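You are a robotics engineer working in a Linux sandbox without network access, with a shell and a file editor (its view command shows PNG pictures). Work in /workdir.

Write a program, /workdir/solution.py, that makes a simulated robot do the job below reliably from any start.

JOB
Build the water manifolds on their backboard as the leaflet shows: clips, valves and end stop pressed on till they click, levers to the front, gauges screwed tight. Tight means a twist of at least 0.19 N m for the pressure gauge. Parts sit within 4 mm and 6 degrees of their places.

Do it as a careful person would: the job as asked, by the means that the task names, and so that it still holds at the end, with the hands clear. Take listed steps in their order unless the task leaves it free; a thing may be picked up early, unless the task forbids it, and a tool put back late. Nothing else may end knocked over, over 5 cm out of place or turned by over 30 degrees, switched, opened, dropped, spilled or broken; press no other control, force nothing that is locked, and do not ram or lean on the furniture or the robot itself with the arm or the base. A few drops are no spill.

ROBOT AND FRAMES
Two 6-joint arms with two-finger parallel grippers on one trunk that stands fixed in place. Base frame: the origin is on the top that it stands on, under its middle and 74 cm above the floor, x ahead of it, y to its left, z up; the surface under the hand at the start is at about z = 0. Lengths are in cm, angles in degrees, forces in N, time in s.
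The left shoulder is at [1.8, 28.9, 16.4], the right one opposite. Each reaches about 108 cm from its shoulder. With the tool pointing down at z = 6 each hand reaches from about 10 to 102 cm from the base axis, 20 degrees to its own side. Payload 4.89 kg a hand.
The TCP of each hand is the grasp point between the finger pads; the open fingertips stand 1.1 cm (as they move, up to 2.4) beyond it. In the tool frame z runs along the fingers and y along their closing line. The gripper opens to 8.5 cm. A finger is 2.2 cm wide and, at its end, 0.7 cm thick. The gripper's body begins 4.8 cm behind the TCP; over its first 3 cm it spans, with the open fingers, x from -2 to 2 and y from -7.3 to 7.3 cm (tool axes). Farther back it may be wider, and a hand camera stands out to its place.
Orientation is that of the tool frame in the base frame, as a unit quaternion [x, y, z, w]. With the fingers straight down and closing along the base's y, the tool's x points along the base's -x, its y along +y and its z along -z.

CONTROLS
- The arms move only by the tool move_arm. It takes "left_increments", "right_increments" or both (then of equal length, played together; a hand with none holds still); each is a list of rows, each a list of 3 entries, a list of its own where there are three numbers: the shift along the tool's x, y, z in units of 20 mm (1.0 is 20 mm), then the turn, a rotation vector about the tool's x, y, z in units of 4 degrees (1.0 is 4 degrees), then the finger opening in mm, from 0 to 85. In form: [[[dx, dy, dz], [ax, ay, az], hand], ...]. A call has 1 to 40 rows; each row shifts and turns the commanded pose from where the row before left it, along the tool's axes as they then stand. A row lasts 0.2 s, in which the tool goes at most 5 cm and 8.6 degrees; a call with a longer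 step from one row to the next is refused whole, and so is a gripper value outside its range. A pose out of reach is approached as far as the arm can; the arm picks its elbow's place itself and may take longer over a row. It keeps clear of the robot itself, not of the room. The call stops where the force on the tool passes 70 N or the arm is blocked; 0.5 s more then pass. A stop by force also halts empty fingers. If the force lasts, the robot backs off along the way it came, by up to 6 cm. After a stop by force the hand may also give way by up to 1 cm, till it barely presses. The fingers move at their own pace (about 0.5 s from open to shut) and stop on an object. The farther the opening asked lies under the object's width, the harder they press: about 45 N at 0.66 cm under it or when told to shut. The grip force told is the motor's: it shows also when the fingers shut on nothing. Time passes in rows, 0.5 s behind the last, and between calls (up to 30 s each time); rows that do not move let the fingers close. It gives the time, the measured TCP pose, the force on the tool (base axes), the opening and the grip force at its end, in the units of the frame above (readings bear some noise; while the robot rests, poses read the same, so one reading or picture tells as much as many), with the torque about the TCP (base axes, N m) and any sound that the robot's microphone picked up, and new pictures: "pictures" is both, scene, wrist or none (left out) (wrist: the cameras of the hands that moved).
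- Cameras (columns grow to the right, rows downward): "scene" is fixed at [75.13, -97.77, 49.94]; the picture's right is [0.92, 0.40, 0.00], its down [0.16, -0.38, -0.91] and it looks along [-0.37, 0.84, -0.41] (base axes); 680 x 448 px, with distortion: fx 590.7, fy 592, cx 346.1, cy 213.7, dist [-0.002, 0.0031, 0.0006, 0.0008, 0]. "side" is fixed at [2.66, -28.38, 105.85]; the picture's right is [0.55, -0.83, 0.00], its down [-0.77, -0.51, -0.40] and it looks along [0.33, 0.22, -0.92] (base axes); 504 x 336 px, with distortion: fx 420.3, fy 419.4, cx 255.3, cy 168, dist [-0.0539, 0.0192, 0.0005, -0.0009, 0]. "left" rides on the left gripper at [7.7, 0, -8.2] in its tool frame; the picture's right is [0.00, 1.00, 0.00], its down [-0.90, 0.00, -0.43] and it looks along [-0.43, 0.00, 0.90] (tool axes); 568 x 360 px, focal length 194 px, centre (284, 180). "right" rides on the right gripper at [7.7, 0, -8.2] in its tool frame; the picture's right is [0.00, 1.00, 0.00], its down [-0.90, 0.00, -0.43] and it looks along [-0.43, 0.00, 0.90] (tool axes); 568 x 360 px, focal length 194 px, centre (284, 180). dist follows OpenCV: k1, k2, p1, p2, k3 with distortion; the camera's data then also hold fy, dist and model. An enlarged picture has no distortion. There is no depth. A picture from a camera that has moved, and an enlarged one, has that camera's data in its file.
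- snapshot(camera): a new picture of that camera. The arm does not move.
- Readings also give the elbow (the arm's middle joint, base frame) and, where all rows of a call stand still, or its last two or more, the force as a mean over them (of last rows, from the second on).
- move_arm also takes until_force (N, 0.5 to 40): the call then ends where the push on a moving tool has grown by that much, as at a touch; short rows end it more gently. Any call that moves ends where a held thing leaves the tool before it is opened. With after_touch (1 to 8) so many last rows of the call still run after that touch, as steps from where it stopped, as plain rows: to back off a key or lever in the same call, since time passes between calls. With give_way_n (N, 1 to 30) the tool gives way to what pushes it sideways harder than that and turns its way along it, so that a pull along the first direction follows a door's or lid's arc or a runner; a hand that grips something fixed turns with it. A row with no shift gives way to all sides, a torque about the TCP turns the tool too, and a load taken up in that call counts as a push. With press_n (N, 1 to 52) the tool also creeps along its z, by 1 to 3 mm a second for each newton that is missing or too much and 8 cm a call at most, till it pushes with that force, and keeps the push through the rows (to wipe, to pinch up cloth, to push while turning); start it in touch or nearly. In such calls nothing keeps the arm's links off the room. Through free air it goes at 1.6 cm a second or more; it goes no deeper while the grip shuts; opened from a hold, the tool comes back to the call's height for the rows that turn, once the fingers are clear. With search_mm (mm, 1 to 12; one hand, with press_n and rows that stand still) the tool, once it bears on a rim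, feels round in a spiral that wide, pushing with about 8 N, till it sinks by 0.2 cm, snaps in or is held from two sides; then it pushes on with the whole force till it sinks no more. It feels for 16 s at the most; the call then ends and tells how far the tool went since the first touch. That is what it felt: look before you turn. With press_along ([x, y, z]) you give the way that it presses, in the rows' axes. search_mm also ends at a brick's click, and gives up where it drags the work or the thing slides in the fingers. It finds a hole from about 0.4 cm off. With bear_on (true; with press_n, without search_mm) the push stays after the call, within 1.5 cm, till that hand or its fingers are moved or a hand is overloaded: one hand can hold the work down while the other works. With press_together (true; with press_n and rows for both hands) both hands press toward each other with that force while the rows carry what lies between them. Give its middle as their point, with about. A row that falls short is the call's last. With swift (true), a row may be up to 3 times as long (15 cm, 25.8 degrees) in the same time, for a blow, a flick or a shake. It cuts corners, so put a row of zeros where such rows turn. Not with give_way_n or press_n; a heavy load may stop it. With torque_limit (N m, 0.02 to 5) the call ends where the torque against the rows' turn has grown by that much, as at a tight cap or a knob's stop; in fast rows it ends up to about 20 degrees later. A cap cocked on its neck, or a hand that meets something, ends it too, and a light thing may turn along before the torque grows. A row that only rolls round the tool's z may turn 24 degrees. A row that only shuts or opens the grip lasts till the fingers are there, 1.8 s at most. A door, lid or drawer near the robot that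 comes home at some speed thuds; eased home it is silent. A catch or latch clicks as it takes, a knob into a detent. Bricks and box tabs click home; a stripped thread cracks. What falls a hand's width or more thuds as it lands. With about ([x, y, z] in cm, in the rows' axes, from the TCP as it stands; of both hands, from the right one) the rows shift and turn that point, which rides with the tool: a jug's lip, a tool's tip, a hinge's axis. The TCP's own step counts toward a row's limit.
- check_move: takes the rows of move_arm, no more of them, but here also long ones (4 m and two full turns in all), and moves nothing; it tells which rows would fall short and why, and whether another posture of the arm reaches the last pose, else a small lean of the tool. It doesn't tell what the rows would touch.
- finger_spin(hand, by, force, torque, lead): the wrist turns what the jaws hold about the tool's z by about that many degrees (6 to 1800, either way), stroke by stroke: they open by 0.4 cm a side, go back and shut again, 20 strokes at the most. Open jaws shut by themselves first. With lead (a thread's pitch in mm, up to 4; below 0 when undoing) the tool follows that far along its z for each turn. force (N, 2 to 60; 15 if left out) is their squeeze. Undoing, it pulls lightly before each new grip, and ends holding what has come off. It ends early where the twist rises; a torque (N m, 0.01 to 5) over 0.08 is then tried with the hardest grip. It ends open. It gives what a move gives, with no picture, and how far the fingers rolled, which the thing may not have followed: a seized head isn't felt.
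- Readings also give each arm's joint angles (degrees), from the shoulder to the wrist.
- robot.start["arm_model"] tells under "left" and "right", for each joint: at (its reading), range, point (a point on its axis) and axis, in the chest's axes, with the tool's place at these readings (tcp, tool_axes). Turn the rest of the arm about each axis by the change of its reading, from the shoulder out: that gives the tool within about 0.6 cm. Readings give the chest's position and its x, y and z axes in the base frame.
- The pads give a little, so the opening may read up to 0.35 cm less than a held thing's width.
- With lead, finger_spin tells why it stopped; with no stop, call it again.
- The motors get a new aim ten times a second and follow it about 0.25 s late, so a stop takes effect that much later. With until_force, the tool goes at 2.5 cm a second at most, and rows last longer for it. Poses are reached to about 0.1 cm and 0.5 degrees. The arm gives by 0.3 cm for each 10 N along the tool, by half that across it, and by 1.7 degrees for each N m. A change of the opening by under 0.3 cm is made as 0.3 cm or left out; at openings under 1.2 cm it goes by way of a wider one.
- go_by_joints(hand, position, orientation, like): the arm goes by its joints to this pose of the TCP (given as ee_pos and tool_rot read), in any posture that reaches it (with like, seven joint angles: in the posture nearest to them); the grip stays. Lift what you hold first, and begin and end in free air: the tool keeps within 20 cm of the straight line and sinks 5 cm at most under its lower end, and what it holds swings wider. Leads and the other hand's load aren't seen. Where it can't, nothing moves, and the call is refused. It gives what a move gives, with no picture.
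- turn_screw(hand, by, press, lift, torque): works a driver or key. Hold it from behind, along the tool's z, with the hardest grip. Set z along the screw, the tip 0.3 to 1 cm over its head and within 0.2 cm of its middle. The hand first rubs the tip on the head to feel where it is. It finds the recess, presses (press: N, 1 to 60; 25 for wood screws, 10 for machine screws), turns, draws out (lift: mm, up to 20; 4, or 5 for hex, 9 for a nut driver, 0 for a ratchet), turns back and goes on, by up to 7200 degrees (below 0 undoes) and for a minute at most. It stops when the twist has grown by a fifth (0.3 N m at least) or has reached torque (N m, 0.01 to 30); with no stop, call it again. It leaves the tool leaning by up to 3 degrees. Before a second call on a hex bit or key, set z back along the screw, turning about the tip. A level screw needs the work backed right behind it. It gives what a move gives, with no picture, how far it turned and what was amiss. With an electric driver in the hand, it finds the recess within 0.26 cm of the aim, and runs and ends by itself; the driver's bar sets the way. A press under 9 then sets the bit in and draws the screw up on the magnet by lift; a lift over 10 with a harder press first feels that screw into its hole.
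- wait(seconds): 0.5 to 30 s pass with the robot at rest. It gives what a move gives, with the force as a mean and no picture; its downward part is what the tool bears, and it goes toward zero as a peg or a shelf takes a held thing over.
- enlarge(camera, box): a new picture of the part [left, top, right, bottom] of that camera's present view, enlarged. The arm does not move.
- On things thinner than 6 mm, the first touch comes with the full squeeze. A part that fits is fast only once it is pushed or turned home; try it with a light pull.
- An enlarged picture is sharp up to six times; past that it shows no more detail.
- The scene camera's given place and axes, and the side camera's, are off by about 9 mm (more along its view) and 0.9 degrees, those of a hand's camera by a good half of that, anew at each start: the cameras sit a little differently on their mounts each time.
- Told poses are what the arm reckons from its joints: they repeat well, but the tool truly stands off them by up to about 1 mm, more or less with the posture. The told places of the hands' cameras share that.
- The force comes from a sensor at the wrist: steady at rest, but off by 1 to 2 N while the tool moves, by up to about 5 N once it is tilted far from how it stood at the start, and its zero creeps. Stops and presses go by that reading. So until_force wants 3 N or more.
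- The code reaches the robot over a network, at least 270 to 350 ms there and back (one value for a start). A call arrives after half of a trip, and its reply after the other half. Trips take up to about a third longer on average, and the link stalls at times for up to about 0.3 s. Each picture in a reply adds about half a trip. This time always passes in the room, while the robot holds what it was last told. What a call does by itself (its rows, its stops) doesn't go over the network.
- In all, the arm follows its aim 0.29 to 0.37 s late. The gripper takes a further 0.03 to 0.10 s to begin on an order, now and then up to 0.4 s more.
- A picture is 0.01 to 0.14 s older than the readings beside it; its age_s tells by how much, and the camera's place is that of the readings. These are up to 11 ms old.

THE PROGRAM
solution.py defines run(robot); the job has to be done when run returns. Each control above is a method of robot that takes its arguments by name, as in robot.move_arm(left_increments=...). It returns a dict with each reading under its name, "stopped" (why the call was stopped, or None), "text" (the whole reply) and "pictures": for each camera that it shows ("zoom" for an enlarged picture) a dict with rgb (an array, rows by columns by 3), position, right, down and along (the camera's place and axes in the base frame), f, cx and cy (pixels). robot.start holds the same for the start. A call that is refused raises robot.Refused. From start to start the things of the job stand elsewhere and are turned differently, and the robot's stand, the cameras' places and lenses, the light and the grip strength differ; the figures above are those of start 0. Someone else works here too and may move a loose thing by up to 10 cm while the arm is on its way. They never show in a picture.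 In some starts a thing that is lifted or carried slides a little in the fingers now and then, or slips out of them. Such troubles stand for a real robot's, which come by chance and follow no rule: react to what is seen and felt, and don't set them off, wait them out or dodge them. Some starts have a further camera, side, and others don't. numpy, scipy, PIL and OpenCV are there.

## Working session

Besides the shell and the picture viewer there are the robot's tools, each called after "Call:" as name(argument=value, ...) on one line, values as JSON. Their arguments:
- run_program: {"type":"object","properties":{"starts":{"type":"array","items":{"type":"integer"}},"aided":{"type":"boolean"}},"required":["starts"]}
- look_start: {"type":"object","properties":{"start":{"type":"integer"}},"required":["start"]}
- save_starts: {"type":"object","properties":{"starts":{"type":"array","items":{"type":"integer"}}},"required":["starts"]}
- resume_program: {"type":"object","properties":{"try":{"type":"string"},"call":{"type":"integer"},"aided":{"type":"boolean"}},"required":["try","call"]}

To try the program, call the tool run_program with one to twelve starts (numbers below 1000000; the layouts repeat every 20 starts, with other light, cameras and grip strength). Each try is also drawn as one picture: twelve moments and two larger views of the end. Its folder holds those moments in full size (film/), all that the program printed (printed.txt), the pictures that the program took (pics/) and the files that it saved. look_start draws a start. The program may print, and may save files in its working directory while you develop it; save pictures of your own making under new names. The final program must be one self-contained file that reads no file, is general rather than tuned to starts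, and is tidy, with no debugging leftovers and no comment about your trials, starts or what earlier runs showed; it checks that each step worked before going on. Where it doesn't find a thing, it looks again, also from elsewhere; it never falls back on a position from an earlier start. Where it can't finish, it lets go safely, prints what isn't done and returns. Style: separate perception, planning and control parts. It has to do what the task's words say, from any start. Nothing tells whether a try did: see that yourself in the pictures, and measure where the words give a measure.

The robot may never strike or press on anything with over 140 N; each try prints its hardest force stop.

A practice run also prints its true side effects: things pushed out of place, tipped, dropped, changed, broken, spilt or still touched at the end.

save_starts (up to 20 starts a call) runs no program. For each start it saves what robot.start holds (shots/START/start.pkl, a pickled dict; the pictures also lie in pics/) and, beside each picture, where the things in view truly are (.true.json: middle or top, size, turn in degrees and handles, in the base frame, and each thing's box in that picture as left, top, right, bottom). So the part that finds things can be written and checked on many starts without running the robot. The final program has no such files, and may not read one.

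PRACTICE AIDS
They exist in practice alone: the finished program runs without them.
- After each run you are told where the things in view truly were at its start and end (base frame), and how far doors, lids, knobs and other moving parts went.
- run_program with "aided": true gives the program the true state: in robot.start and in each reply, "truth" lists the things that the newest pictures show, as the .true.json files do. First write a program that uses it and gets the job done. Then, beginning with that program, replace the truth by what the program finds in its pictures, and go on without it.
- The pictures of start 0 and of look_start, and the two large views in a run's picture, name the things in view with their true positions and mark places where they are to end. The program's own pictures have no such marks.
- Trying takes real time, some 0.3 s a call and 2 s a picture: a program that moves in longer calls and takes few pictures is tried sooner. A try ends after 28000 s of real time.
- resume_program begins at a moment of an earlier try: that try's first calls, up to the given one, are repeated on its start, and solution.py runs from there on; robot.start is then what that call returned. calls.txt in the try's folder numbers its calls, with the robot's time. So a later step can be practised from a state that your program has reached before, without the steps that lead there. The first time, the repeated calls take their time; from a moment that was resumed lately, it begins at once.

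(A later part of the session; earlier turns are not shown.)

```bash
cd /workdir && cat dev/src/30_planning.py
```

```text
# ======================================================================================
# Planning
# ======================================================================================

ROOMY, SNUG = 1.6, 0.1                       # the clearances kept on the way and at a grasp
ARM_ROOM = 1.0                               # and that of the arm's links
BERTH = 4.0                                  # and that between the two arms
SLACK = 0.8                                  # by how much a way may fall short of these where there is no other
HOVER = 9.0                                  # the height over a grasp from which the hand comes down
SKYLINE = 12.5                               # long ways lead over any loose thing, wherever it stands
FULLY_OPEN = 8.5


class Linkage:
    """The kinematics of one arm, from the robot's own description of it."""
    HOME = np.array([0.0, 0, 0, 90, 90, 90, 0])
    UPPER_ARM, ARM = slice(11), slice(28)    # which of its balls cover the upper arm, and all but the hand
    MOVING = slice(5, None)                  # and which can be moved out of the way

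    def __init__(self, model, chest):
        self.at, self.range = np.array(model["at"]), np.array(model["range"])
        self.points, self.axes = apply(chest, model["point"]), np.array(model["axis"]) @ chest[:3, :3].T
        axes = Rotation.from_matrix(np.transpose(model["tool_axes"])).as_matrix()
        self.tool = chest @ pose(model["tcp"], axes)
        self.base = self.points[0]

    def forward(self, angles):
        """The tool's pose, and a point on each joint's axis with its direction."""
        frame, points, axes = np.eye(4), [], []
        for point, axis, angle in zip(self.points, self.axes, angles - self.at):
            points.append(apply(frame, point))
            axes.append(frame[:3, :3] @ axis)
            rotation = spin(axis * angle)
            frame = frame @ pose(point - rotation @ point, rotation)
        return frame @ self.tool, np.array(points), np.array(axes)

    def solve(self, goal):
        """The joint angles for a tool pose, with the elbow up and the wrist unflipped; None if there are none."""
        angles = self.HOME.copy()
        tool = self.forward(angles)[0]
        wrist = apply(goal, (0, 0, -24))
        angles[0] = wrap(heading(wrist - self.base) - heading(tool[:3, 3] - self.base)) * self.axes[0, 2]
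        tool, _, axes = self.forward(angles)
        angles[6] = wrap(heading(goal[:, 1]) - heading(tool[:, 1])) * axes[6, 2]
        for _ in range(25):
            tool, points, axes = self.forward(angles)
            error = np.append(goal[:3, 3] - tool[:3, 3], rotation_vector(goal[:3, :3] @ tool[:3, :3].T))
            if np.abs(error).max() < 0.01:
                angles[6] = wrap(angles[6])
                return angles
            jacobian = np.hstack([np.radians(np.cross(axes, tool[:3, 3] - points)), axes])
            step = jacobian @ np.linalg.solve(jacobian.T @ jacobian + 1e-4 * np.eye(6), error)
            angles += step / max(1.0, np.abs(step).max() / 25)
        return None

    def balls(self, angles):
        """Balls (x, y, z, radius) that cover the arm from its shoulder to its hand."""
        tool, (hub, shoulder, _, elbow, *wrist), _ = self.forward(angles)
        palm, neck, camera = apply(tool, ((0, 0, -4), (0, 0, -11), (8, 0, -11)))
        links = ((hub, hub + 1.1 * (shoulder - hub), 7.0, 3), (shoulder, elbow + shoulder - hub, 6.0, 8),
                 (elbow + shoulder - hub, elbow, 6.5, 3), (elbow, wrist[0], 5.5, 8), (wrist[0], wrist[1], 5.5, 3),
                 (wrist[1], wrist[2], 5.5, 3), (wrist[2], palm, 5.5, 5), (neck, camera, 3.0, 2))
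        return np.vstack([np.linspace((*a, radius), (*b, radius), count) for a, b, radius, count in links])

    def allows(self, angles, slack=0.0):
        """Whether a posture keeps off the joints' ends and off the wrist's dead points."""
        if angles is None:
            return False
        spare = np.minimum(angles - self.range[:, 0], self.range[:, 1] - angles)[np.ptp(self.range, axis=1) > 0]
        return min(spare.min(), 74 - abs(angles[5] - 90), angles[3] - 8) > 4 - 3 * slack

    def strain(self, angles):
        """How awkward a posture is: 0 for a half-bent elbow and an unwound wrist."""
        return ((angles[3] - 95) / 60) ** 2 * 0.5 + (angles[6] / 175) ** 2 * 0.5 + ((angles[5] - 90) / 60) ** 2 * 0.3


def box_corners(boxes):
    return boxes[:, (0, 1, 2), np.array(list(itertools.product((0, 1), repeat=3)))].reshape(-1, 3)


def box_gap(tool, boxes, points):
    """The least distance from each point to boxes in the tool frame; below zero it lies in one."""
    local = apply(inverse(tool), points)[:, None]
    beyond = np.maximum(boxes[..., 0] - local, local - boxes[..., 1])
    return np.min(np.linalg.norm(np.maximum(beyond, 0), axis=2) + np.minimum(beyond.max(2), 0), axis=1)


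def ball_gap(first, second):
    return np.min(cdist(first[:, :3], second[:, :3]) - first[:, 3:] - second[:, 3])


class Room:
    """The obstacles round the arms, for asking how far a hand or an arm keeps from them."""

    def __init__(self, bench, *left_out):
        self.bench = bench
        points = np.vstack([[(0, 0, 0)], *(apply(t.pose, skin(t.kind.shape)) for t in bench.things(*left_out))])
        self.for_arm, self.for_hand = cKDTree(points), cKDTree(np.vstack([points, skin(TRUNK)]))

    def gap(self, tool, boxes):
        """The least distance from boxes in the tool frame to anything, as far as it is under ROOMY."""
        low, high = boxes[..., 0], boxes[..., 1]
        tips = apply(tool, box_corners(boxes))
        gap = min(ROOMY, np.min(tips[:, 2] - SLAB * self.bench.over_slab(tips)), self.bench.wall_gap(tips).min() - 2)
        reach = np.linalg.norm(high - low, axis=1) / 2 + ROOMY
        for k, near in enumerate(self.for_hand.query_ball_point(apply(tool, (low + high) / 2), reach)):
            if near:
                gap = min(gap, box_gap(tool, boxes[k:k + 1], self.for_hand.data[near]).min())
        return gap

    def is_bare(self, frame, footprint):
        """Whether a box that stands on the bench has room all round."""
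        ground = apply(frame, np.linspace(footprint[0, :, 0], footprint[0, :, 1], 5))
        near = self.for_hand.query_ball_point(frame[:3, 3], np.linalg.norm(footprint) + ROOMY)
        return (self.bench.wall_gap(ground).min() > 4
                and np.all(box_gap(frame, footprint, self.for_hand.data[near]) > ROOMY))

    def arm_gap(self, balls, tool, boxes):
        """The least distance from an arm to anything, or from its hand to its own upper arm."""
        arm, upper = balls[Linkage.ARM], balls[Linkage.UPPER_ARM]
        gaps = (self.for_arm.query(arm[:, :3])[0], self.bench.wall_gap(arm[:, :3]) - 2, arm[:, 2])
        return min(np.min(gaps - arm[:, 3]), np.min(box_gap(tool, boxes, upper[:, :3]) - upper[:, 3]))


@dataclass(eq=False)
class Limb:
    """What planning needs to know of an arm."""
    side: str
    linkage: Linkage
    mount: np.ndarray

    def boxes(self, opening, load=None):
        """Boxes round the hand and round its load, a thing whose pose is given in the tool frame."""
        boxes = hand_boxes(opening, self.mount[:3, 3])
        if load is None:
            return boxes
        points = apply(load.pose, corners(load.kind.shape))
        return np.vstack([boxes, [np.column_stack([points.min(0), points.max(0)])]])

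    def effort(self, tool, room, load=None):
        """How awkward it is for the arm to hold this pose; infinite where it can't."""
        angles = self.linkage.solve(tool)
        if self.linkage.allows(angles) and room.arm_gap(self.linkage.balls(angles), tool, self.boxes(5, load)) > ARM_ROOM:
            trespass = max(46 - np.linalg.norm((tool[:3, 3] - self.linkage.base * (1, -1, 1))[:2]), 0)
            return self.linkage.strain(angles) + trespass / 8
        return np.inf

    def access(self, tool, opening, room, load=None):
        """How awkward it is for the arm to come to this pose along its fingers, or to leave it so."""
        hover = backed(tool, HOVER)
        if room.gap(hover, self.boxes(opening)) < ROOMY - SLACK:
            return np.inf
        return (self.effort(tool, room, load) + self.effort(hover, room, load)) / 2

    def swept(self, poses, load=None):
        """Balls that cover the arm and its load in all these poses."""
        postures = [angles for angles in map(self.linkage.solve, poses) if angles is not None]
        balls = [self.linkage.balls(angles) for angles in postures]
        if load is not None:
            points = skin(load.kind.shape)
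            points = points[np.unique((points / 3).round(), axis=0, return_index=True)[1]]
            balls += [np.column_stack([apply(tool @ load.pose, points), np.full(len(points), 2.0)]) for tool in poses]
        return np.vstack(balls)


def raised(tool, by):
    return shift(z=by) @ tool


def backed(tool, by):
    return tool @ shift(z=-by)


def sweep(limb, start, end, spare, slack, cramped):
    """The tool's poses as the joints turn evenly from one pose to another; None if it isn't clear.

    spare(tool, balls) tells the room to spare at the hand, at the arm, and toward the other arm.
    From a cramped start it is enough that none of them gets less than it has been.
    """
    first, last = limb.linkage.solve(start), limb.linkage.solve(end)
    if first is None or not limb.linkage.allows(last, slack):
        return None
    poses, least = [], np.where((cramped, cramped, True), -np.inf, -slack)
    for angles in np.linspace(first, last, int(np.abs((last - first) * (2, 2, 0, 2, 1, 1, 1)).max() / 6) + 2):
        poses.append(limb.linkage.forward(angles)[0])
        gaps = spare(poses[-1], limb.linkage.balls(angles))
        if np.any(gaps < least):
            return None
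        least = np.maximum(least, np.minimum(gaps - (0.2, 0.2, 1.0), -slack))
    return poses


def routes(limb, start, goal, room, boxes, other=None):
    """Clear ways between two poses: up, across (turning early or late) and down; roomy and low ones first."""
    def spare(tool, balls):
        return np.array([room.gap(tool, boxes) - ROOMY, room.arm_gap(balls, tool, boxes) - ARM_ROOM,
                         0.0 if other is None else ball_gap(balls, other) - BERTH])

    level = min(start[2, 3], goal[2, 3])
    if np.linalg.norm((goal - start)[:2, 3]) > 8:
        drops = [tool[2, 3] - apply(tool, box_corners(boxes))[:, 2].min() for tool in (start, goal)]
        level = max(level, SKYLINE + max(drops))
    stages = [(slack, False, rise) for slack in (0.0, SLACK) for rise in (0, 2, 4, 7, 11, 16, 22, 30)]
    stages += [(SLACK, True, rise) for rise in (11, 22, 4)]
    bends = [(late, 0.0) for late in (0.0, 0.5, 1.0)] + [(0.3, aside) for aside in (18, -18)] * (other is not None)
    for (slack, cramped, rise), (late, aside) in itertools.product(stages, bends):
        first, last = (raised(tool, max(level + rise - tool[2, 3], 0)) for tool in (start, goal))
        if min(room.gap(tool, boxes) for tool in ([last] if cramped else [first, last])) < ROOMY - slack:
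            continue
        way = (last - first)[:3, 3]
        middle = shift(*(late * way + aside * unit(np.cross(way, Z)))) @ first
        before = sweep(limb, first, middle, spare, slack, cramped) if late else [first]
        after = before and sweep(limb, middle, last, spare, slack, cramped)
        if after:
            yield [[first], before[1:] + after[1:], [goal]]


def viewpoint(limb, target, height, yaw, aside=0.0):
    """The tool pose whose camera looks down on the target from this height, clear of the fingers."""
    tool = downward((0, 0, 0), yaw)
    eye = target + apply(tool, (0.2 * height, aside, -height))
    return shift(*(eye - apply(tool, limb.mount[:3, 3]))) @ tool


def stereo_choices(limbs, target, height, room, yaw=None):
    """Pairs of viewpoints side by side, over a target or else beside it; the easiest first, or those nearest a heading."""
    for slants in ((0.0,), (-0.6, 0.6)):
        choices = []
        for limb, way, lift, slant in itertools.product(limbs, range(0, 360, 30), (0, 8, 16), slants):
            pair = [viewpoint(limb, target, height + lift, way, (slant + side) * height) for side in (-0.2, 0.2)]
            if min(room.gap(tool, limb.boxes(FULLY_OPEN)) for tool in pair) >= ROOMY:
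                effort = max(limb.effort(tool, room) for tool in pair)
                choices.append((effort + lift / 4 + (0 if yaw is None else abs(wrap(way - yaw)) / 45), limb, pair))
        choices.sort(key=lambda choice: choice[0])
        for limb in dict.fromkeys(choice[1] for choice in choices):
            yield from [choice[1:] for choice in choices if choice[1] is limb and np.isfinite(choice[0])][:5]


def parking_choices(limb, swept, room):
    """High poses for an idle arm with their distance from the other arm's way, the most fitting first."""
    outward, choices = np.sign(limb.linkage.base[1]), []
    workplace = np.array([(*room.bench.board.centre[:2], z, 20) for z in (10, 30, 50)])
    for bearing, (radius, height) in itertools.product(range(-45, 121, 15), ((36, 42), (30, 54), (26, 64))):
        place = limb.linkage.base * (1, 1, 0) + radius * spin(Z * outward * bearing) @ X + height * Z
        tool = downward(place, 180 + outward * bearing)
        if room.bench.wall_gap(place[None])[0] > 12 and np.isfinite(limb.effort(tool, room)):
            balls = limb.swept([tool])
            gap = ball_gap(balls[Linkage.MOVING], swept)
            merit = min(gap, 10) + 0.3 * min(ball_gap(balls, workplace), 10) - 0.02 * abs(bearing) - 0.03 * height
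            choices.append((merit, gap, tool))
    return [choice[1:] for choice in sorted(choices, key=lambda choice: -choice[0])]


@dataclass
class Grasp:
    """A way for a hand to take a thing."""
    limb: Limb
    tool: np.ndarray
    width: float
    opening: float
    cost: float

    def load(self, thing):
        return Thing(thing.kind, inverse(self.tool) @ thing.pose)


def free_opening(limb, tool, width, room):
    """The opening that leaves the fingers most room round a thing of this width, and that room."""
    return max(((min(room.gap(tool, limb.boxes(width + play)), 0.8 * play), width + play)
                for play in (1.4, 1.0, 0.7, 0.5)), key=lambda option: option[0])[::-1]


def tightness(gap):
    return 4 * max(0.6 - gap, 0)


def rate_grasps(limbs, candidates, room):
    """Those of the (tool, width, cost) candidates that a hand can take, the best first."""
    grasps = []
    for (tool, width, cost), limb in itertools.product(candidates, limbs):
        opening, gap = free_opening(limb, tool, width, room)
        if gap >= SNUG and room.gap(tool, limb.boxes(width)) >= SNUG - 0.05:
            grasps.append(Grasp(limb, tool, width, opening, cost + limb.access(tool, opening, room) + tightness(gap)))
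    return sorted((grasp for grasp in grasps if np.isfinite(grasp.cost)), key=lambda grasp: grasp.cost)


def grips_from_above(thing):
    return [(thing.pose @ downward(np.add(grip.tips, Z * tip_reach(grip.width)), yaw), grip.width, 1.5 * rank)
            for rank, grip in enumerate(thing.kind.grips) for yaw in grip.yaws]


def pinch(thing, tips):
    """How the fingers shut on a thing with their tips at this pose: (tool, width, cost), or None if they can't."""
    points = apply(inverse(tips) @ thing.pose, skin(thing.kind.shape))
    points = points[np.abs(points[:, 0]) < 2.2]
    inset = np.min((1.1, thing.kind.girth + 1, 1.9) - np.abs(points + (0, 0, 1.9)), axis=1)
    near = np.abs(points[:, 1]) < thing.kind.girth
    between, well_between = points[near & (inset > -0.05)], points[near & (inset > 0.25)]
    if len(well_between) < 4:
        return None
    low, high = between[:, 1].min(), between[:, 1].max()
    width = high - low
    contacts = [between[np.abs(between[:, 1] - side) < 0.08][:, ::2] for side in (low, high)]
    skew = max(cdist(*contacts).min() - 0.3, 0) / max(width, 0.1)
    step = np.array([0, (low + high) / 2, -tip_reach(width)])
    hand = np.array([*finger_boxes(width + 0.4), palm_box(width)])
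    if width < 0.7 or skew > 0.45 or box_gap(pose(step), hand, points).min() < 0.1:
        return None
    return tips @ pose(step), width, 4 * skew + 3 * (width - np.ptp(well_between[:, 1]))


def closing_lines(thing):
    """Directions along which the fingers might shut on a thing, each with a cost for meeting it askew."""
    up = thing.pose[:3, 2]
    lines = [(unit(np.cross(up, Z)), 0.0)] if 5 < thing.lean < 175 else []
    lines += [(axis, 0.0) for axis in ([up] if thing.kind.round else thing.pose[:3, :3].T) if abs(axis[2]) < 0.75]
    for way in (spin(Z * yaw) @ X for yaw in range(0, 180, 15)):
        lines.append((way, 0.1 + 6 * abs(way @ up) * np.sqrt(1.001 - (way @ up) ** 2) + 1.5 * (not thing.kind.round)))
    return [(sign * line, cost) for line, cost in lines for sign in (1, -1)]


def slant(tool):
    """A cost for a hand that doesn't point down, and more for fingers that stand one above the other."""
    return (angle_between(tool[:3, 2], -Z) / 57) ** 3 + 1.5 * tool[2, 1] ** 2


def pinches(thing, limb, room):
    """For each closing line and pitch of the hand, the best (tool, width, cost) by which to take a fallen thing."""
    handles = list(enumerate(apply(thing.pose, thing.kind.handles)))
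    for (line, askew), pitch in itertools.product(closing_lines(thing), range(-60, 61, 15)):
        across = unit(np.cross(line, -Z))
        axes = np.column_stack([across, line, np.cross(across, line)]) @ spin(Y * pitch)
        options = []
        for (rank, handle), depth in itertools.product(handles, (0.9, 0.6, 0.35, 0.1, -0.3)):
            extra = askew + 0.2 * rank + 1.2 * (0.9 - depth)
            found = None if any(extra > option[2] for option in options) else pinch(
                thing, pose(handle + depth * axes[:, 2], axes))
            if found is not None:
                tool, width, cost = found
                gap = room.gap(tool, limb.boxes(width + 0.5))
                if gap >= SNUG:
                    options.append((tool, width, cost + extra + tightness(gap)))
        if options:
            yield min(options, key=lambda option: option[2])


@lru_cache(maxsize=None)
def toppling(kind):
    """Ways in which gravity may point in a kind's frame, the leans at which it then comes to rest, and its falls."""
    middle = np.average([solid.centre for solid in kind.shape], axis=0,
                        weights=[np.prod(solid.high - solid.low) for solid in kind.shape])
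    arms = corners(kind.shape)[ConvexHull(corners(kind.shape)).vertices] - middle
    start = down = unit(np.random.default_rng(0).normal(size=(3000, 3)))
    for _ in range(300):
        foot = arms[np.argmax(down @ arms.T, axis=1)]
        down = unit(down - 0.04 * unit(foot - np.sum(foot * down, axis=1, keepdims=True) * down))
    return start, np.degrees(np.arccos(-down[:, 2])), np.max(start @ arms.T, axis=1) - np.max(down @ arms.T, axis=1)


def unrest(kind, rotation):
    """A cost for letting go of a thing with this rotation: for the lean it will end with, and for its fall."""
    downs, leans, falls = toppling(kind)
    near = downs @ -rotation[2] > np.cos(np.radians(14))
    return leans[near].mean() / 25 + 0.5 * falls[near].mean()


def turnings(thing, tool, boxes):
    """The (cost, rotation) in which a hand that took a thing at this pose can best set it down."""
    upward = unit(np.cross(thing.pose[:3, 2], Z))
    turns = [upward * thing.lean * share for share in (1, 0.85, 0.7, 0.55, 0.4, 0.25, 0)]
    turns += [tool[:3, 1] * angle for angle in range(-135, 136, 15)] + [tool[:3, 0] * a for a in (-40, -25, 25, 40)]
    body, hand = apply(thing.pose, corners(thing.kind.shape)), apply(tool, box_corners(boxes))
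    options = [(np.inf, None)]
    for way in map(spin, turns):
        turned = pose(rotation=way) @ tool
        if np.min(hand @ way[2]) > np.min(body @ way[2]) + 0.15 and turned[2, 2] < -0.25:
            rotation = way @ thing.pose[:3, :3]
            exact = angle_between(rotation[:, 2], Z) < 0.1
            options.append((unrest(thing.kind, rotation) + slant(turned) - 0.8 * exact, rotation))
    return min(options, key=lambda option: option[0])


def at_rest(thing, rotation):
    """The thing's pose with this rotation, its middle over the origin and its foot on the bench."""
    frame = pose(rotation=rotation)
    centre = apply(frame, bounds(thing.kind.shape)[0])
    return shift(-centre[0], -centre[1], -apply(frame, corners(thing.kind.shape))[:, 2].min()) @ frame


def free_spots(bench, thing, room):
    """Other bare places, inside the ground on which things have been seen to rest; the most open first."""
    slab = apply(bench.board.pose, corners(BOARD.shape))[:, :2]
    hull = ConvexHull(np.vstack([slab, *bench.footing])).equations
    grid = apply(bench.board.pose, [(x, y, 0) for x in range(-48, 49, 4) for y in range(-32, 13, 4)])
    grid = grid[np.all(grid[:, :2] @ hull[:, :2].T + hull[:, 2] < 2, axis=1) & ~bench.over_slab(grid, 3)]
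    space, away = room.for_hand.query(grid + Z)[0], np.linalg.norm(grid - thing.centre, axis=1)
    merit = np.minimum(space, 10) + 0.3 * np.minimum(np.linalg.norm(grid, axis=1), 34) - 0.05 * away
    order = np.argsort(-merit)
    return grid[order][(space[order] > 3) & (away[order] > 5)][:20]


def deliveries(grasp, load, goals, room, gap):
    """Those goals for a held thing at which the hand can let go of it, the easiest first."""
    options = []
    for goal in goals:
        tool = goal @ inverse(load.pose)
        clear = room.gap(tool, grasp.limb.boxes(grasp.width + 1.0))
        if clear >= gap:
            options.append((grasp.limb.access(tool, grasp.width + 1.0, room, load) + 2 * max(1.0 - clear, 0), goal))
    return [goal for cost, goal in sorted(options, key=lambda option: option[0]) if np.isfinite(cost)]


def mounting_plans(limbs, thing, seat, room):
    """(grasp, goal) pairs that bring a thing to its seat, if it is upright enough."""
    if thing.lean > 50:
        return
    yaws = range(0, 360, 30) if thing.kind.round else (0, 180) if thing.kind is CLIP else (0,)
    for grasp in rate_grasps(limbs, grips_from_above(thing), room):
        for goal in deliveries(grasp, grasp.load(thing), [seat @ turn(Z, yaw) for yaw in yaws], room, SNUG)[:2]:
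            yield grasp, goal


def setting_down(grasp, load, rotation, spots, room):
    """Poses on bare spots in which a held thing can be left with this rotation, in any heading."""
    length = np.argmax(np.ptp(corners(load.kind.shape), axis=0))
    rest = at_rest(load, spin(-Z * heading(rotation[:, length])) @ rotation)
    points = apply(rest, corners(load.kind.shape))
    footprint = np.array([np.column_stack([points.min(0), points.max(0)])])
    yaws = heading(room.bench.board.pose[:, 0]) + np.arange(0, 360, 30 if load.radius < 10 else 15)
    for spot in spots:
        frames = [shift(*spot) @ turn(Z, yaw) for yaw in yaws]
        goals = [frame @ rest for frame in frames if room.is_bare(frame, footprint)]
        yield from deliveries(grasp, load, goals, room, 0.1)[:2]


def clearing_plans(limbs, thing, bench, room):
    """(grasp, goal) pairs that bring a thing to a bare spot; those first that leave it most nearly upright."""
    spots, options = free_spots(bench, thing, room), []
    for tool, width, cost in pinches(thing, limbs[0], room):
        remains, rotation = turnings(thing, tool, limbs[0].boxes(width + 1.0))
        if rotation is not None:
            options.append((cost + slant(tool) + remains, (tool, width, cost), rotation))
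    for _, candidate, rotation in sorted(options, key=lambda option: option[0]):
        for grasp in rate_grasps(limbs, [candidate], room):
            for goal in itertools.islice(setting_down(grasp, grasp.load(thing), rotation, spots, room), 3):
                yield grasp, goal


def ways_out(thing, room):
    """Level shifts that take a hemmed-in thing to where a hand has more room, the best first."""
    board, points = room.bench.board.pose, apply(thing.pose, skin(thing.kind.shape))
    if np.all(np.abs(apply(inverse(board), thing.centre)) < (SADDLE_X, 3, CLIP_Z)):
        x, y, _ = apply(inverse(board) @ thing.pose, thing.kind.handles[-1])
        ways = ((OPEN_X - x, -y, 0), (OPEN_X - x, 0, 0), (0, -y, 0), (3, 0, 0))
        return [board[:3, :3] @ way for way in ways if np.linalg.norm(way) > 0.3]
    walls = room.for_hand.data[room.for_hand.data[:, 2] > points[:, 2].min() + 0.5]
    gaps, nearest = cKDTree(walls).query(points)
    away = unit(np.sum((points - walls[nearest]) / (gaps[:, None] + 0.3) ** 3, axis=0) * (1, 1, 0))
    return [4 * away, 2 * away]


def dragging_plans(limbs, thing, room):
    """(limb, tool, way) for shut fingertips to rest on a low thing and draw it along, the best first."""
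    points = apply(thing.pose, skin(thing.kind.shape))
    crests = [points[np.argmax(points[:, 2] - 3 * np.linalg.norm(points[:, :2] - handle[:2], axis=1) ** 2)]
              for handle in apply(thing.pose, thing.kind.handles)]
    yaws = heading(room.bench.board.pose[:, 0]) + np.arange(0, 360, 45)
    stances = [(0, 0), *((side * pitch, side) for side in (1, -1) for pitch in (0, 7, 14, 22, 30))]
    for way in ways_out(thing, room) if np.ptp(points[:, 2]) < 6 else ():
        options = []
        for crest, yaw, (pitch, edge), limb in itertools.product(crests, yaws, stances, limbs):
            tool = downward(crest, yaw, pitch) @ shift(x=0.8 * edge, z=-tip_reach(SHUT))
            stations = (shift(*(share * way - 0.2 * Z)) @ tool for share in np.linspace(0, 1, 7))
            if all(room.gap(station, limb.boxes(SHUT)) > 0 for station in stations):
                cost = tightness(room.gap(tool, limb.boxes(SHUT))) + abs(edge) + 0.3 * np.linalg.norm(crest - thing.centre)
                options.append((cost + limb.access(tool, FULLY_OPEN, room), limb, tool))
        options.sort(key=lambda option: option[0])
        yield from [(limb, tool, way) for cost, limb, tool in options if np.isfinite(cost)][:6]


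def neighbours(bench, thing, seat):
    """The other loose things that stand close enough to a thing or to its seat to hinder a hand, nearest first."""
    def apart(other):
        return cdist(apply(other.pose, skin(other.kind.shape)), [thing.centre, seat[:3, 3]]).min()

    return sorted((other for other in bench.loose if other is not thing and apart(other) < 8), key=apart)
```

```bash
cd /workdir && cat dev/src/40_control.py; cat dev/wrap.py; cat dev/build.sh
```

```text
# ======================================================================================
# Control
# ======================================================================================

SHUT = 0.0
GIVE = 0.03                                  # cm by which the arm yields to each newton along the tool


class Setback(Exception):
    """Something didn't go as planned; the step can be tried again after a fresh look."""


class Link:
    """The robot's calls, with the newest readings and the clicks heard so far."""

    def __init__(self, robot):
        self.robot, self.readings, self.clicks = robot, dict(robot.start), 0

    def call(self, name, **arguments):
        reply = getattr(self.robot, name)(**arguments)
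        self.readings.update(reply)
        heard = str(reply.get("heard"))
        self.clicks += heard.count("snap") + heard.count("click")
        return reply


class Arm(Limb):
    """One arm with its gripper and its camera."""

    def __init__(self, link, side):
        self.link, self.side = link, side
        self.offset = np.zeros(3)            # from the arm's own reckoning to the frame shared by both
        self.asked = FULLY_OPEN
        self.load = None
        self.other = None
        start = link.robot.start
        chest = pose(start["chest position"], np.transpose(start["chest axes"]))
        super().__init__(side, Linkage(start["arm_model"][side], chest),
                         inverse(self.tool) @ camera_pose(start["pictures"][side]))

    def reading(self, name):
        return np.array(self.link.readings[f"{self.side}_{name}"], float)

    @property
    def tool(self):
        return pose(self.reading("ee_pos") + self.offset, Rotation.from_quat(self.reading("tool_rot")).as_matrix())

    @property
    def opening(self):
        return float(self.reading("gripper_width"))

    @property
    def balls(self):
        return self.linkage.balls(self.reading("joint angles"))

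    @property
    def bulk(self):
        """Balls that cover the arm and what it holds."""
        return self.balls if self.load is None else self.swept([self.tool], self.load)

    @property
    def flipped(self):
        angles = self.linkage.solve(self.tool)
        return angles is None or np.abs(wrap(angles - self.reading("joint angles"))).max() > 30

    def rows(self, poses, step, swing=8.0):
        """The rows that lead the tool through these poses, at most so far and so much of a turn at a time."""
        rows, last = [], self.tool
        for goal in poses:
            change = inverse(last) @ goal
            shove, twist = change[:3, 3], rotation_vector(change[:3, :3])
            count = int(max(np.linalg.norm(shove) / step, np.linalg.norm(twist) / swing)) + 1
            rows += [[(shove @ spin(twist * k / count) / count / 2).tolist(), (twist / count / 4).tolist(),
                      10 * self.asked] for k in range(count)]
            last = goal
        return rows

    def send(self, rows, **options):
        for first in range(0, len(rows), 40):
            reply = self.link.call("move_arm", **{f"{self.side}_increments": rows[first:first + 40]}, **options)
            if self.load is not None and self.opening < 0.4:
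                raise Setback(f"the {self.load.kind.name} slipped out of the fingers")
            if reply["stopped"]:
                break
        return reply

    def stay(self, count, **options):
        return self.send([[[0, 0, 0], [0, 0, 0], 10 * self.asked]] * count, **options)

    def can_follow(self, legs):
        """The robot's own word on whether it can follow these lists of poses and keep clear of itself."""
        kept = [self.tool]
        for leg in legs:
            for here, after in zip(leg, leg[1:]):
                if distance(kept[-1], after) > 14 or np.linalg.norm(rotation_vector(kept[-1][:3, :3].T @ after[:3, :3])) > 45:
                    kept.append(here)
            kept += leg[-1:]
        rows = self.rows(kept[1:], np.inf, np.inf)
        try:
            reply = self.link.call("check_move", **{f"{self.side}_increments": rows})
        except self.link.robot.Refused:
            return False
        return not any("fall short" in key for key in reply)

    def move(self, poses, step=4.0):
        if len(poses) == 1 and np.abs(poses[0] - self.tool).max() < 0.02:
            return
        reply = self.send(self.rows(poses, step))
        if not reply["stopped"] and distance(self.tool, poses[-1]) > 0.3:
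            reply = self.send(self.rows(poses[-1:], 1.0))
        if reply["stopped"] or distance(self.tool, poses[-1]) > 1.0:
            raise Setback(f"the {self.side} arm stopped short: {reply['stopped'] or 'out of reach'}")

    def withdraw(self, by):
        """Draws the hand back along its fingers, as far of this as it goes."""
        self.send(self.rows([backed(self.tool, by)], 2.0))

    def feel(self, goal, force, step):
        """Goes toward a pose till something pushes back; tells whether something did."""
        return bool(self.send(self.rows([goal], step), until_force=force)["stopped"])

    def above(self, tool):
        return self.tool[2, 3] - tool[2, 3]

    def set_opening(self, opening):
        if opening != self.asked:
            self.asked = min(opening, FULLY_OPEN)
            self.stay(2)

    def press(self, force, **options):
        self.stay(8, press_n=force, press_along=(-self.tool[2, :3]).tolist(), **options)

    def ease_off(self):
        """Takes back most of a downward push, without pulling."""
        push = self.reading("contact_force")[2] - 5
        if push > 3:
            self.send(self.rows([raised(self.tool, GIVE * push)], 1.0))

    def roll(self, angle, **options):
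        self.send(self.rows([self.tool @ turn(Z, angle)], 1.0, 12.0), **options)

    def screw(self, torque, lead):
        """Turns what the fingers hold till it is tight; tells whether the twist rose to the torque."""
        for _ in range(4):
            reply = self.link.call("finger_spin", hand=self.side, by=900, force=25, torque=torque, lead=lead)
            self.asked = max(self.opening, SHUT)
            if "rose to the torque" in str(reply["stopped"]):
                return True
            if self.opening < 0.4:
                break
        return False

    def unflip(self, tool):
        """Swings round to face a pose, then goes there by the joints into the usual posture; tells whether it did."""
        like, hub, start = self.linkage.solve(tool), pose(self.linkage.base), self.tool
        swing = self.linkage.axes[0] * (like[0] - self.reading("joint angles")[0])
        inward = (self.linkage.base - start[:3, 3]) * (0.2, 0.2, 0)
        way = [twisted(hub, (0, 0, 0, *(share * swing))) @ shift(*(share * inward)) @ start
               for share in np.linspace(0.1, 1, 10)]
        if self.can_follow([way]):
            self.move(way)
        try:
            self.link.call("go_by_joints", hand=self.side, position=tool[:3, 3].tolist(),
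                           orientation=Rotation.from_matrix(tool[:3, :3]).as_quat().tolist(), like=like.tolist())
        except self.link.robot.Refused:
            return False
        return not self.flipped

    def view(self, point=None, span=None):
        """A picture of the span round a point, or of all that the camera sees."""
        lens = self.link.robot.start["pictures"][self.side]
        size = np.array(lens["rgb"].shape[1::-1])
        local = None if point is None else apply(inverse(self.tool @ self.mount), point)
        if local is None or lens["f"] * span > 0.95 * size[0] * local[2]:
            picture = self.link.call("snapshot", camera=self.side)["pictures"][self.side]
        else:
            half = size / size[0] * max(lens["f"] * span / local[2], size[0] / 6) / 2
            middle = np.clip(local[:2] / local[2] * lens["f"] + (lens["cx"], lens["cy"]), half, size - half)
            frame = np.concatenate([middle - half, middle + half]).round().astype(int).tolist()
            picture = self.link.call("enlarge", camera=self.side, box=frame)["pictures"]["zoom"]
        joints = np.vstack([self.balls[Linkage.UPPER_ARM], self.other.balls])[:, :3]
        return View(picture, self.tool, self.opening, self.mount, joints)


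class Pilot:
    """Moves the arms through the room, one at a time, and keeps the idle one out of the way."""

    def __init__(self, link, bench):
        self.bench = bench
        self.misses = []                     # tool poses at which a grasp has failed
        self.barred = set()                  # journeys found impossible since an arm last moved
        left, right = self.arms = [Arm(link, side) for side in ("left", "right")]
        left.other, right.other = right, left

    def path(self, arm, start, goal, room, load=None):
        return next(routes(arm, start, goal, room, arm.boxes(arm.asked if load is None else 5.0, load)), None)

    def travel(self, arm, goal, right_of_way=True):
        """Takes an arm to a pose by a clear way; tells whether there is one."""
        journey = (arm.side, goal.round().tobytes(), right_of_way)
        if journey in self.barred:
            return False
        room, boxes = Room(self.bench), arm.boxes(arm.opening, arm.load)
        direct = next(routes(arm, arm.tool, goal, room, boxes), None)
        if direct is not None:
            if right_of_way and self.make_way(arm.other, arm.swept([arm.tool, *sum(direct, [])], arm.load)):
                direct = next(routes(arm, arm.tool, goal, room, boxes), None)
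            detours = itertools.islice(routes(arm, arm.tool, goal, room, boxes, arm.other.bulk), 4)
            for legs in itertools.chain([direct] if direct else [], detours):
                if self.passes(arm, [arm.tool, *sum(legs, [])], arm.load) and arm.can_follow(legs):
                    self.barred.clear()
                    for leg in legs:
                        arm.move(leg, 4.0 if arm.load is None else 2.5)
                    return True
        self.barred.add(journey)
        return False

    def passes(self, arm, poses, load):
        """Whether a load, which the robot's own check doesn't see, keeps off the arm that doesn't hold it."""
        return (load is None and arm.other.load is None) or ball_gap(arm.swept(poses, load), arm.other.bulk) > 0

    def park(self, idle, swept):
        """Takes an arm farther from some space; tells whether it could, or None where no place is any better."""
        present = ball_gap(idle.balls[Linkage.MOVING], swept)
        if present < BERTH + 2 and idle in self.arms:
            places = [tool for gap, tool in parking_choices(idle, swept, Room(self.bench))[:6] if gap > present + 1]
            if places:
                return any(self.travel(idle, tool, right_of_way=False) for tool in places)
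        return None

    def make_way(self, idle, swept):
        """Moves the idle arm off the space that the other is about to sweep; tells whether that one had to move."""
        if self.park(idle, swept) is not False:
            return False
        refuge = parking_choices(idle, swept, Room(self.bench))[0][1]
        retreat = self.path(idle, idle.tool, refuge, Room(self.bench))
        yielded = bool(retreat and self.park(idle.other, idle.swept([idle.tool, *sum(retreat, [])])))
        if yielded:
            self.park(idle, swept)
        return yielded

    def groups(self, first):
        """The arms in the order in which to try them: together, or the given one before the other."""
        return [self.arms] if first is None else [[arm] for arm in sorted(self.arms, key=lambda arm: arm is not first)]

    def look(self, target, span, first=None, yaw=None):
        """A pair of views down on a place, and the arm that took them."""
        height = float(np.clip(0.62 * span, 19, 36))
        for arm, pair in itertools.chain(*(stereo_choices(group, target, height, Room(self.bench), yaw)
                                           for group in self.groups(first))):
            pair.sort(key=lambda tool: distance(tool, arm.tool))
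            views = []
            for tool in pair:
                if not self.travel(arm, tool):
                    break
                arm.set_opening(FULLY_OPEN)
                views.append(arm.view(target, span))
            else:
                return views, arm
        raise Setback("no camera gets over the place to be looked at")

    def unspoilt(self, plan):
        """Whether a plan's grasp is unlike any that has failed twice."""
        tool = plan[0].tool
        return sum(distance(tool, miss) < 0.7 and angle_between(tool[:3, 2], miss[:3, 2]) < 18
                   and abs(tool[:3, 1] @ miss[:3, 1]) > 0.95 for miss in self.misses) < 2

    def feasible(self, plans, thing, first=None):
        """The first of the (grasp, goal) pairs from plans(arms, room) that an arm can carry out."""
        whole, cleared = Room(self.bench), Room(self.bench, thing)
        for grasp, goal in itertools.chain(*(itertools.islice(filter(self.unspoilt, plans(arms, cleared)), 40)
                                             for arms in self.groups(first))):
            arm, load = grasp.limb, grasp.load(thing)
            release = goal @ inverse(load.pose)
            there = self.path(arm, arm.tool, backed(grasp.tool, HOVER), whole)
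            onward = there and self.path(arm, grasp.tool, raised(release, HOVER / 2), cleared, load)
            if onward:
                laden = [grasp.tool, *sum(onward, []), release]
                swept = np.vstack([arm.swept([arm.tool, *sum(there, [])]), arm.swept(laden, load)])
                if self.make_way(arm.other, swept):
                    there = self.path(arm, arm.tool, backed(grasp.tool, HOVER), whole) or there
                if self.passes(arm, laden, load) and arm.can_follow([*there, [grasp.tool], *onward, [release]]):
                    return grasp, goal
        return None


# ---------------- dev only ----------------
import pickle, time, traceback, builtins
np.set_printoptions(precision=2, suppress=True, linewidth=200)
_trace = []; _log = dict(views=[], events=[]); _st = dict(n=0, t=0, truth=[], b=None)
def _t(*a):
    _trace.append('[%d %.0fs] ' % (_st['n'], _st['t']) + ' '.join(str(x) for x in a))
def _th(t):
    return None if t is None else '%s c=%s yaw=%.1f lean=%.1f s=%.2f' % (t.kind.name, t.centre.round(2), heading(t.pose[:, 0]), t.lean, t.score)
def _pk(t): return None if t is None else (t.kind.name, t.pose.copy(), t.score)
def _snap(b): return dict(board=_pk(b.board), leaflet=_pk(b.leaflet), block=_pk(b.block), loose=[_pk(t) for t in b.loose], mounted=[_pk(t) for t in b.mounted], footing=list(b.footing))
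def _near(c):
    T = [t for t in _st['truth'] if np.linalg.norm(np.array(t['centre']) - c) < 4 and 'block' not in t['name']]
    return [(t['name'][:6], t['centre'], t['yaw'], t['tilt']) for t in sorted(T, key=lambda t: np.linalg.norm(np.array(t['centre']) - c))[:1]]
class _Robot:
    def __init__(s, r): s._r = r; s.start = r.start; s.Refused = r.Refused
    def __getattr__(s, name):
        def f(**k):
            try: r = getattr(s._r, name)(**k)
            except s.Refused as e:
                _t('REFUSED', name, str(e)[:200]); raise
            _st['n'] += 1; _st['t'] = r.get('time_s', _st['t'])
            if r.get('truth'): _st['truth'] = r['truth']
            h = k.get('hand') or ('left' if 'left_increments' in k else 'right')
            o = {a: b for a, b in k.items() if 'increments' not in a and a not in ('box', 'camera', 'hand', 'press_along')}
            if name == 'check_move':
                if 'fall short' in r['text']: _t('   check:', r['text'][:5], r['text'][r['text'].find('(row'):][:70])
            elif name not in ('enlarge', 'snapshot') and (o or r['stopped'] or r.get('heard')):
                _t('  ', name[:6], h[0], o, 'p', r[h + '_ee_pos'], 'F', r[h + '_contact_force'], 'Mz', r[h + '_moment'][2], 'w', r[h + '_gripper_width'], str(r['stopped'] or '').replace('the force on the tool changed by as much as was asked; the ', 'touch ')[:(22 if o.get('until_force') else 130)], r.get('heard') or '', [(a, r[a]) for a in r if a.startswith(('fingers', 'search', 'felt'))] or '')
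            return r
        return f
_vi = View.__init__
def _view_init(s, picture, tool, opening, mount, joints):
    _vi(s, picture, tool, opening, mount, joints); s.id = len(_log['views'])
    _log['views'].append(dict(png=cv2.imencode('.jpg', picture['rgb'], [cv2.IMWRITE_JPEG_QUALITY, 96, cv2.IMWRITE_JPEG_SAMPLING_FACTOR, cv2.IMWRITE_JPEG_SAMPLING_FACTOR_444])[1], f=picture['f'], cx=picture['cx'], cy=picture['cy'], tool=tool, opening=opening, mount=mount, joints=joints, call=_st['n'], truth=_st['truth'], bench=_snap(_st['b'].bench) if _st['b'] else None))
View.__init__ = _view_init
def _hook(cls, name, after=None, before=None):
    g = getattr(cls, name)
    def f(*a, **k):
        if before: before(*a, **k)
        r = g(*a, **k)
        if after: after(r, *a, **k)
        return r
    setattr(cls, name, f)
_nv = lambda: 'v%d' % (len(_log['views']) - 1)
_hook(Builder, '__init__', lambda r, s, robot: _st.update(b=s))
_hook(Builder, 'find_board', lambda r, s, a: _t('board', _nv(), _th(s.bench.board)))
_hook(Builder, 'find_leaflet', lambda r, s: _t('leaflet', _nv(), _th(s.bench.leaflet)))
_hook(Builder, 'calibrate', lambda r, s, a: _t('calib', a.side, _nv(), a.mount[:3, 3], 'off', a.offset, _th(s.bench.board)))
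_hook(Builder, 'get_ready', lambda r, s: [_t('   known', _th(t)) for t in [s.bench.block] + s.bench.loose])
_hook(Builder, 'scan', lambda r, s, p, span, *a, **k: _t(' scan', r[1].side, _nv(), np.round(p), round(span), 'loose', len(s.bench.loose)))
_hook(Builder, 'deliver', before=lambda s, step: _t('== attempt', step.name))
_hook(Builder, 'inspect', lambda r, s, t, a: _t(' inspect', _th(r[0]), _near(r[0].centre)))
_hook(Builder, 'pick', lambda r, s, t, g, v: _t(' picked', _nv(), g.limb.side, 'w %.2f/%.2f open %.1f cost %.1f' % (g.limb.opening, g.width, g.opening, g.cost), 'hdg %.0f tilt %.0f' % (heading(g.tool[:, 0]), angle_between(g.tool[:3, 2], -Z)), _near(t.centre)))
def _held(r, s, arm, slides=None):
    d = r.pose @ inverse(arm.load.pose); w = Thing(r.kind, arm.tool @ arm.load.pose)
    _t('  held', _nv(), 'd', r.centre - arm.load.centre, 'rot', rotation_vector(d[:3, :3]).round(1), 's %.2f' % r.score, 'SLID' if slides and _near(w.centre) and np.linalg.norm(_near(w.centre)[0][1] - w.centre) > .25 else '', 'nominal', w.centre, '%.1f' % heading(w.pose[:, 0]), _near(w.centre))
_hook(Builder, 'held_pose', _held)
_hook(Builder, 'carry', lambda r, s, a, g, f: _t(' carried; tool', r[:3, 3]))
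_hook(Builder, 'sight_at_seat', lambda r, s, step: _t(' seat', _nv(), r and np.round(deviation(r, s.seat(step)), 2), r and round(r.score, 2), _near(Thing(step.kind, s.seat(step)).centre), 'ideal', Thing(step.kind, s.seat(step)).centre))
_hook(Pilot, 'travel', lambda r, s, a, g, right_of_way=True: (not right_of_way or not r) and _t('  ', 'travel' if right_of_way else 'park', a.side, g[:3, 3].round(), 'ok' if r else 'NO'))
_hook(Builder, 'review', lambda r, s: _t('REVIEW', _nv(), [x.name for x in s.steps if x.thing is None]))
_run = run
def print(*a):
    _t('PRINT', *a); 'not done' in a[0] or 'all steps' in a[0] or 'Traceback' in a[0] and builtins.print(*a)
    if a[0].startswith(('not done', 'all steps')): builtins.print(a[0][:60], '| setbacks', sum('PRINT' in l for l in _trace) - 1)
def run(robot):
    c = time.process_time()
    try: _run(_Robot(robot))
    except Exception:
        print(traceback.format_exc()[-900:])
    builtins.print('cpu %.0fs views %d' % (time.process_time() - c, len(_log['views'])))
    open('trace.txt', 'w').write('\n'.join(_trace).replace('np.float64', '') + '\n'); pickle.dump(_log, open('log.pkl', 'wb'))
def _twist(r, s, torque, lead):
    if r and _st['truth']:
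        s.set_opening(SHUT); m = s.reading('moment')[2]
        s.send([[[0, 0, 0], [0, 0, .25], 0]] + [[[0, 0, 0], [0, 0, 0], 0]] * 2); _t('  TWIST %.2f' % (s.reading('moment')[2] - m))
_hook(Arm, 'screw', _twist)

_hook(Builder, 'drag', lambda r, s, t: _t(' DRAG', r, _th(t)))
_hook(Builder, 'put_down', before=lambda s, a, tool: _t(' put_down', _th(Thing(a.load.kind, tool @ a.load.pose)), 'tilt %.0f' % angle_between(tool[:3, 2], -Z)))
if DROP:
    _rng = np.random.default_rng(); _dr = dict(mode=None, done={})
    _carry, _send = Builder.carry, Arm.send
    def _spill(a, rows):
        rows = [[r[0], r[1], min(85, 10 * a.opening + 25)] for r in rows]; load, a.load = a.load, None
        _t('DROP', load.kind.name, _dr['mode'], 'at', apply(inverse(_st['b'].bench.board.pose), (a.tool @ load.pose)[:3, 3])); _dr['mode'] = None
        _send(a, rows); a.stay(3); a.load = load; a.stay(1)
    def _send2(a, rows, **o):
        if _dr['mode'] == 'way' and a.load is not None and not o and len(rows) > 2 and np.hypot(*(a.tool[:3, :3] @ np.sum([r[0] for r in rows], 0))[:2]) > 2:
            k = int(_rng.integers(1, len(rows))); _send(a, rows[:k]); _spill(a, (rows[k:] + [[[0, 0, 0], [0, 0, 0], 0]] * 2)[:2])
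        return _send(a, rows, **o)
    def _carry2(s, a, goal, first):
        step = s.open_steps()[0]; key = step.name
        if key not in _dr['done'] and any(w in key for w in DROP[2]):
            _dr['done'][key] = 1
            if _rng.random() < DROP[0]: _dr['mode'] = _rng.choice(DROP[1])
        tool = _carry(s, a, goal, first)
        if _dr['mode'] == 'trough' and step.on is not None:
            y = apply(inverse(s.bench.board.pose), goal[:3, 3])[1]
            a.move([raised(a.tool, 5)]); a.move([shift(*(s.bench.board.pose[:3, 1] * -y + _rng.normal(size=3) * (.8, .8, 0))) @ a.tool @ turn(Y, _rng.uniform(-20, 20))])
        elif _dr['mode']: a.move([shift(*(_rng.normal(size=3) * (.3, .3, 0))) @ a.tool])
        if _dr['mode']: _spill(a, [[[0, 0, 0], [0, 0, 0], 0]] * 2)
        return tool
    Builder.carry, Arm.send = _carry2, _send2
#!/bin/bash
# dev/sol.py = all sources (offline tests); solution.py = sources (+ dev wrapper with "dev" [DROP tuple: (p, modes, name parts)])
cd /workdir; cat dev/src/*.py > dev/sol.py
if [ "$1" = dev ]; then (cat dev/sol.py; echo "DROP = ${2:-None}"; cat dev/wrap.py) > solution.py; elif [ "$1" = final ]; then cp dev/sol.py solution.py; fi
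```

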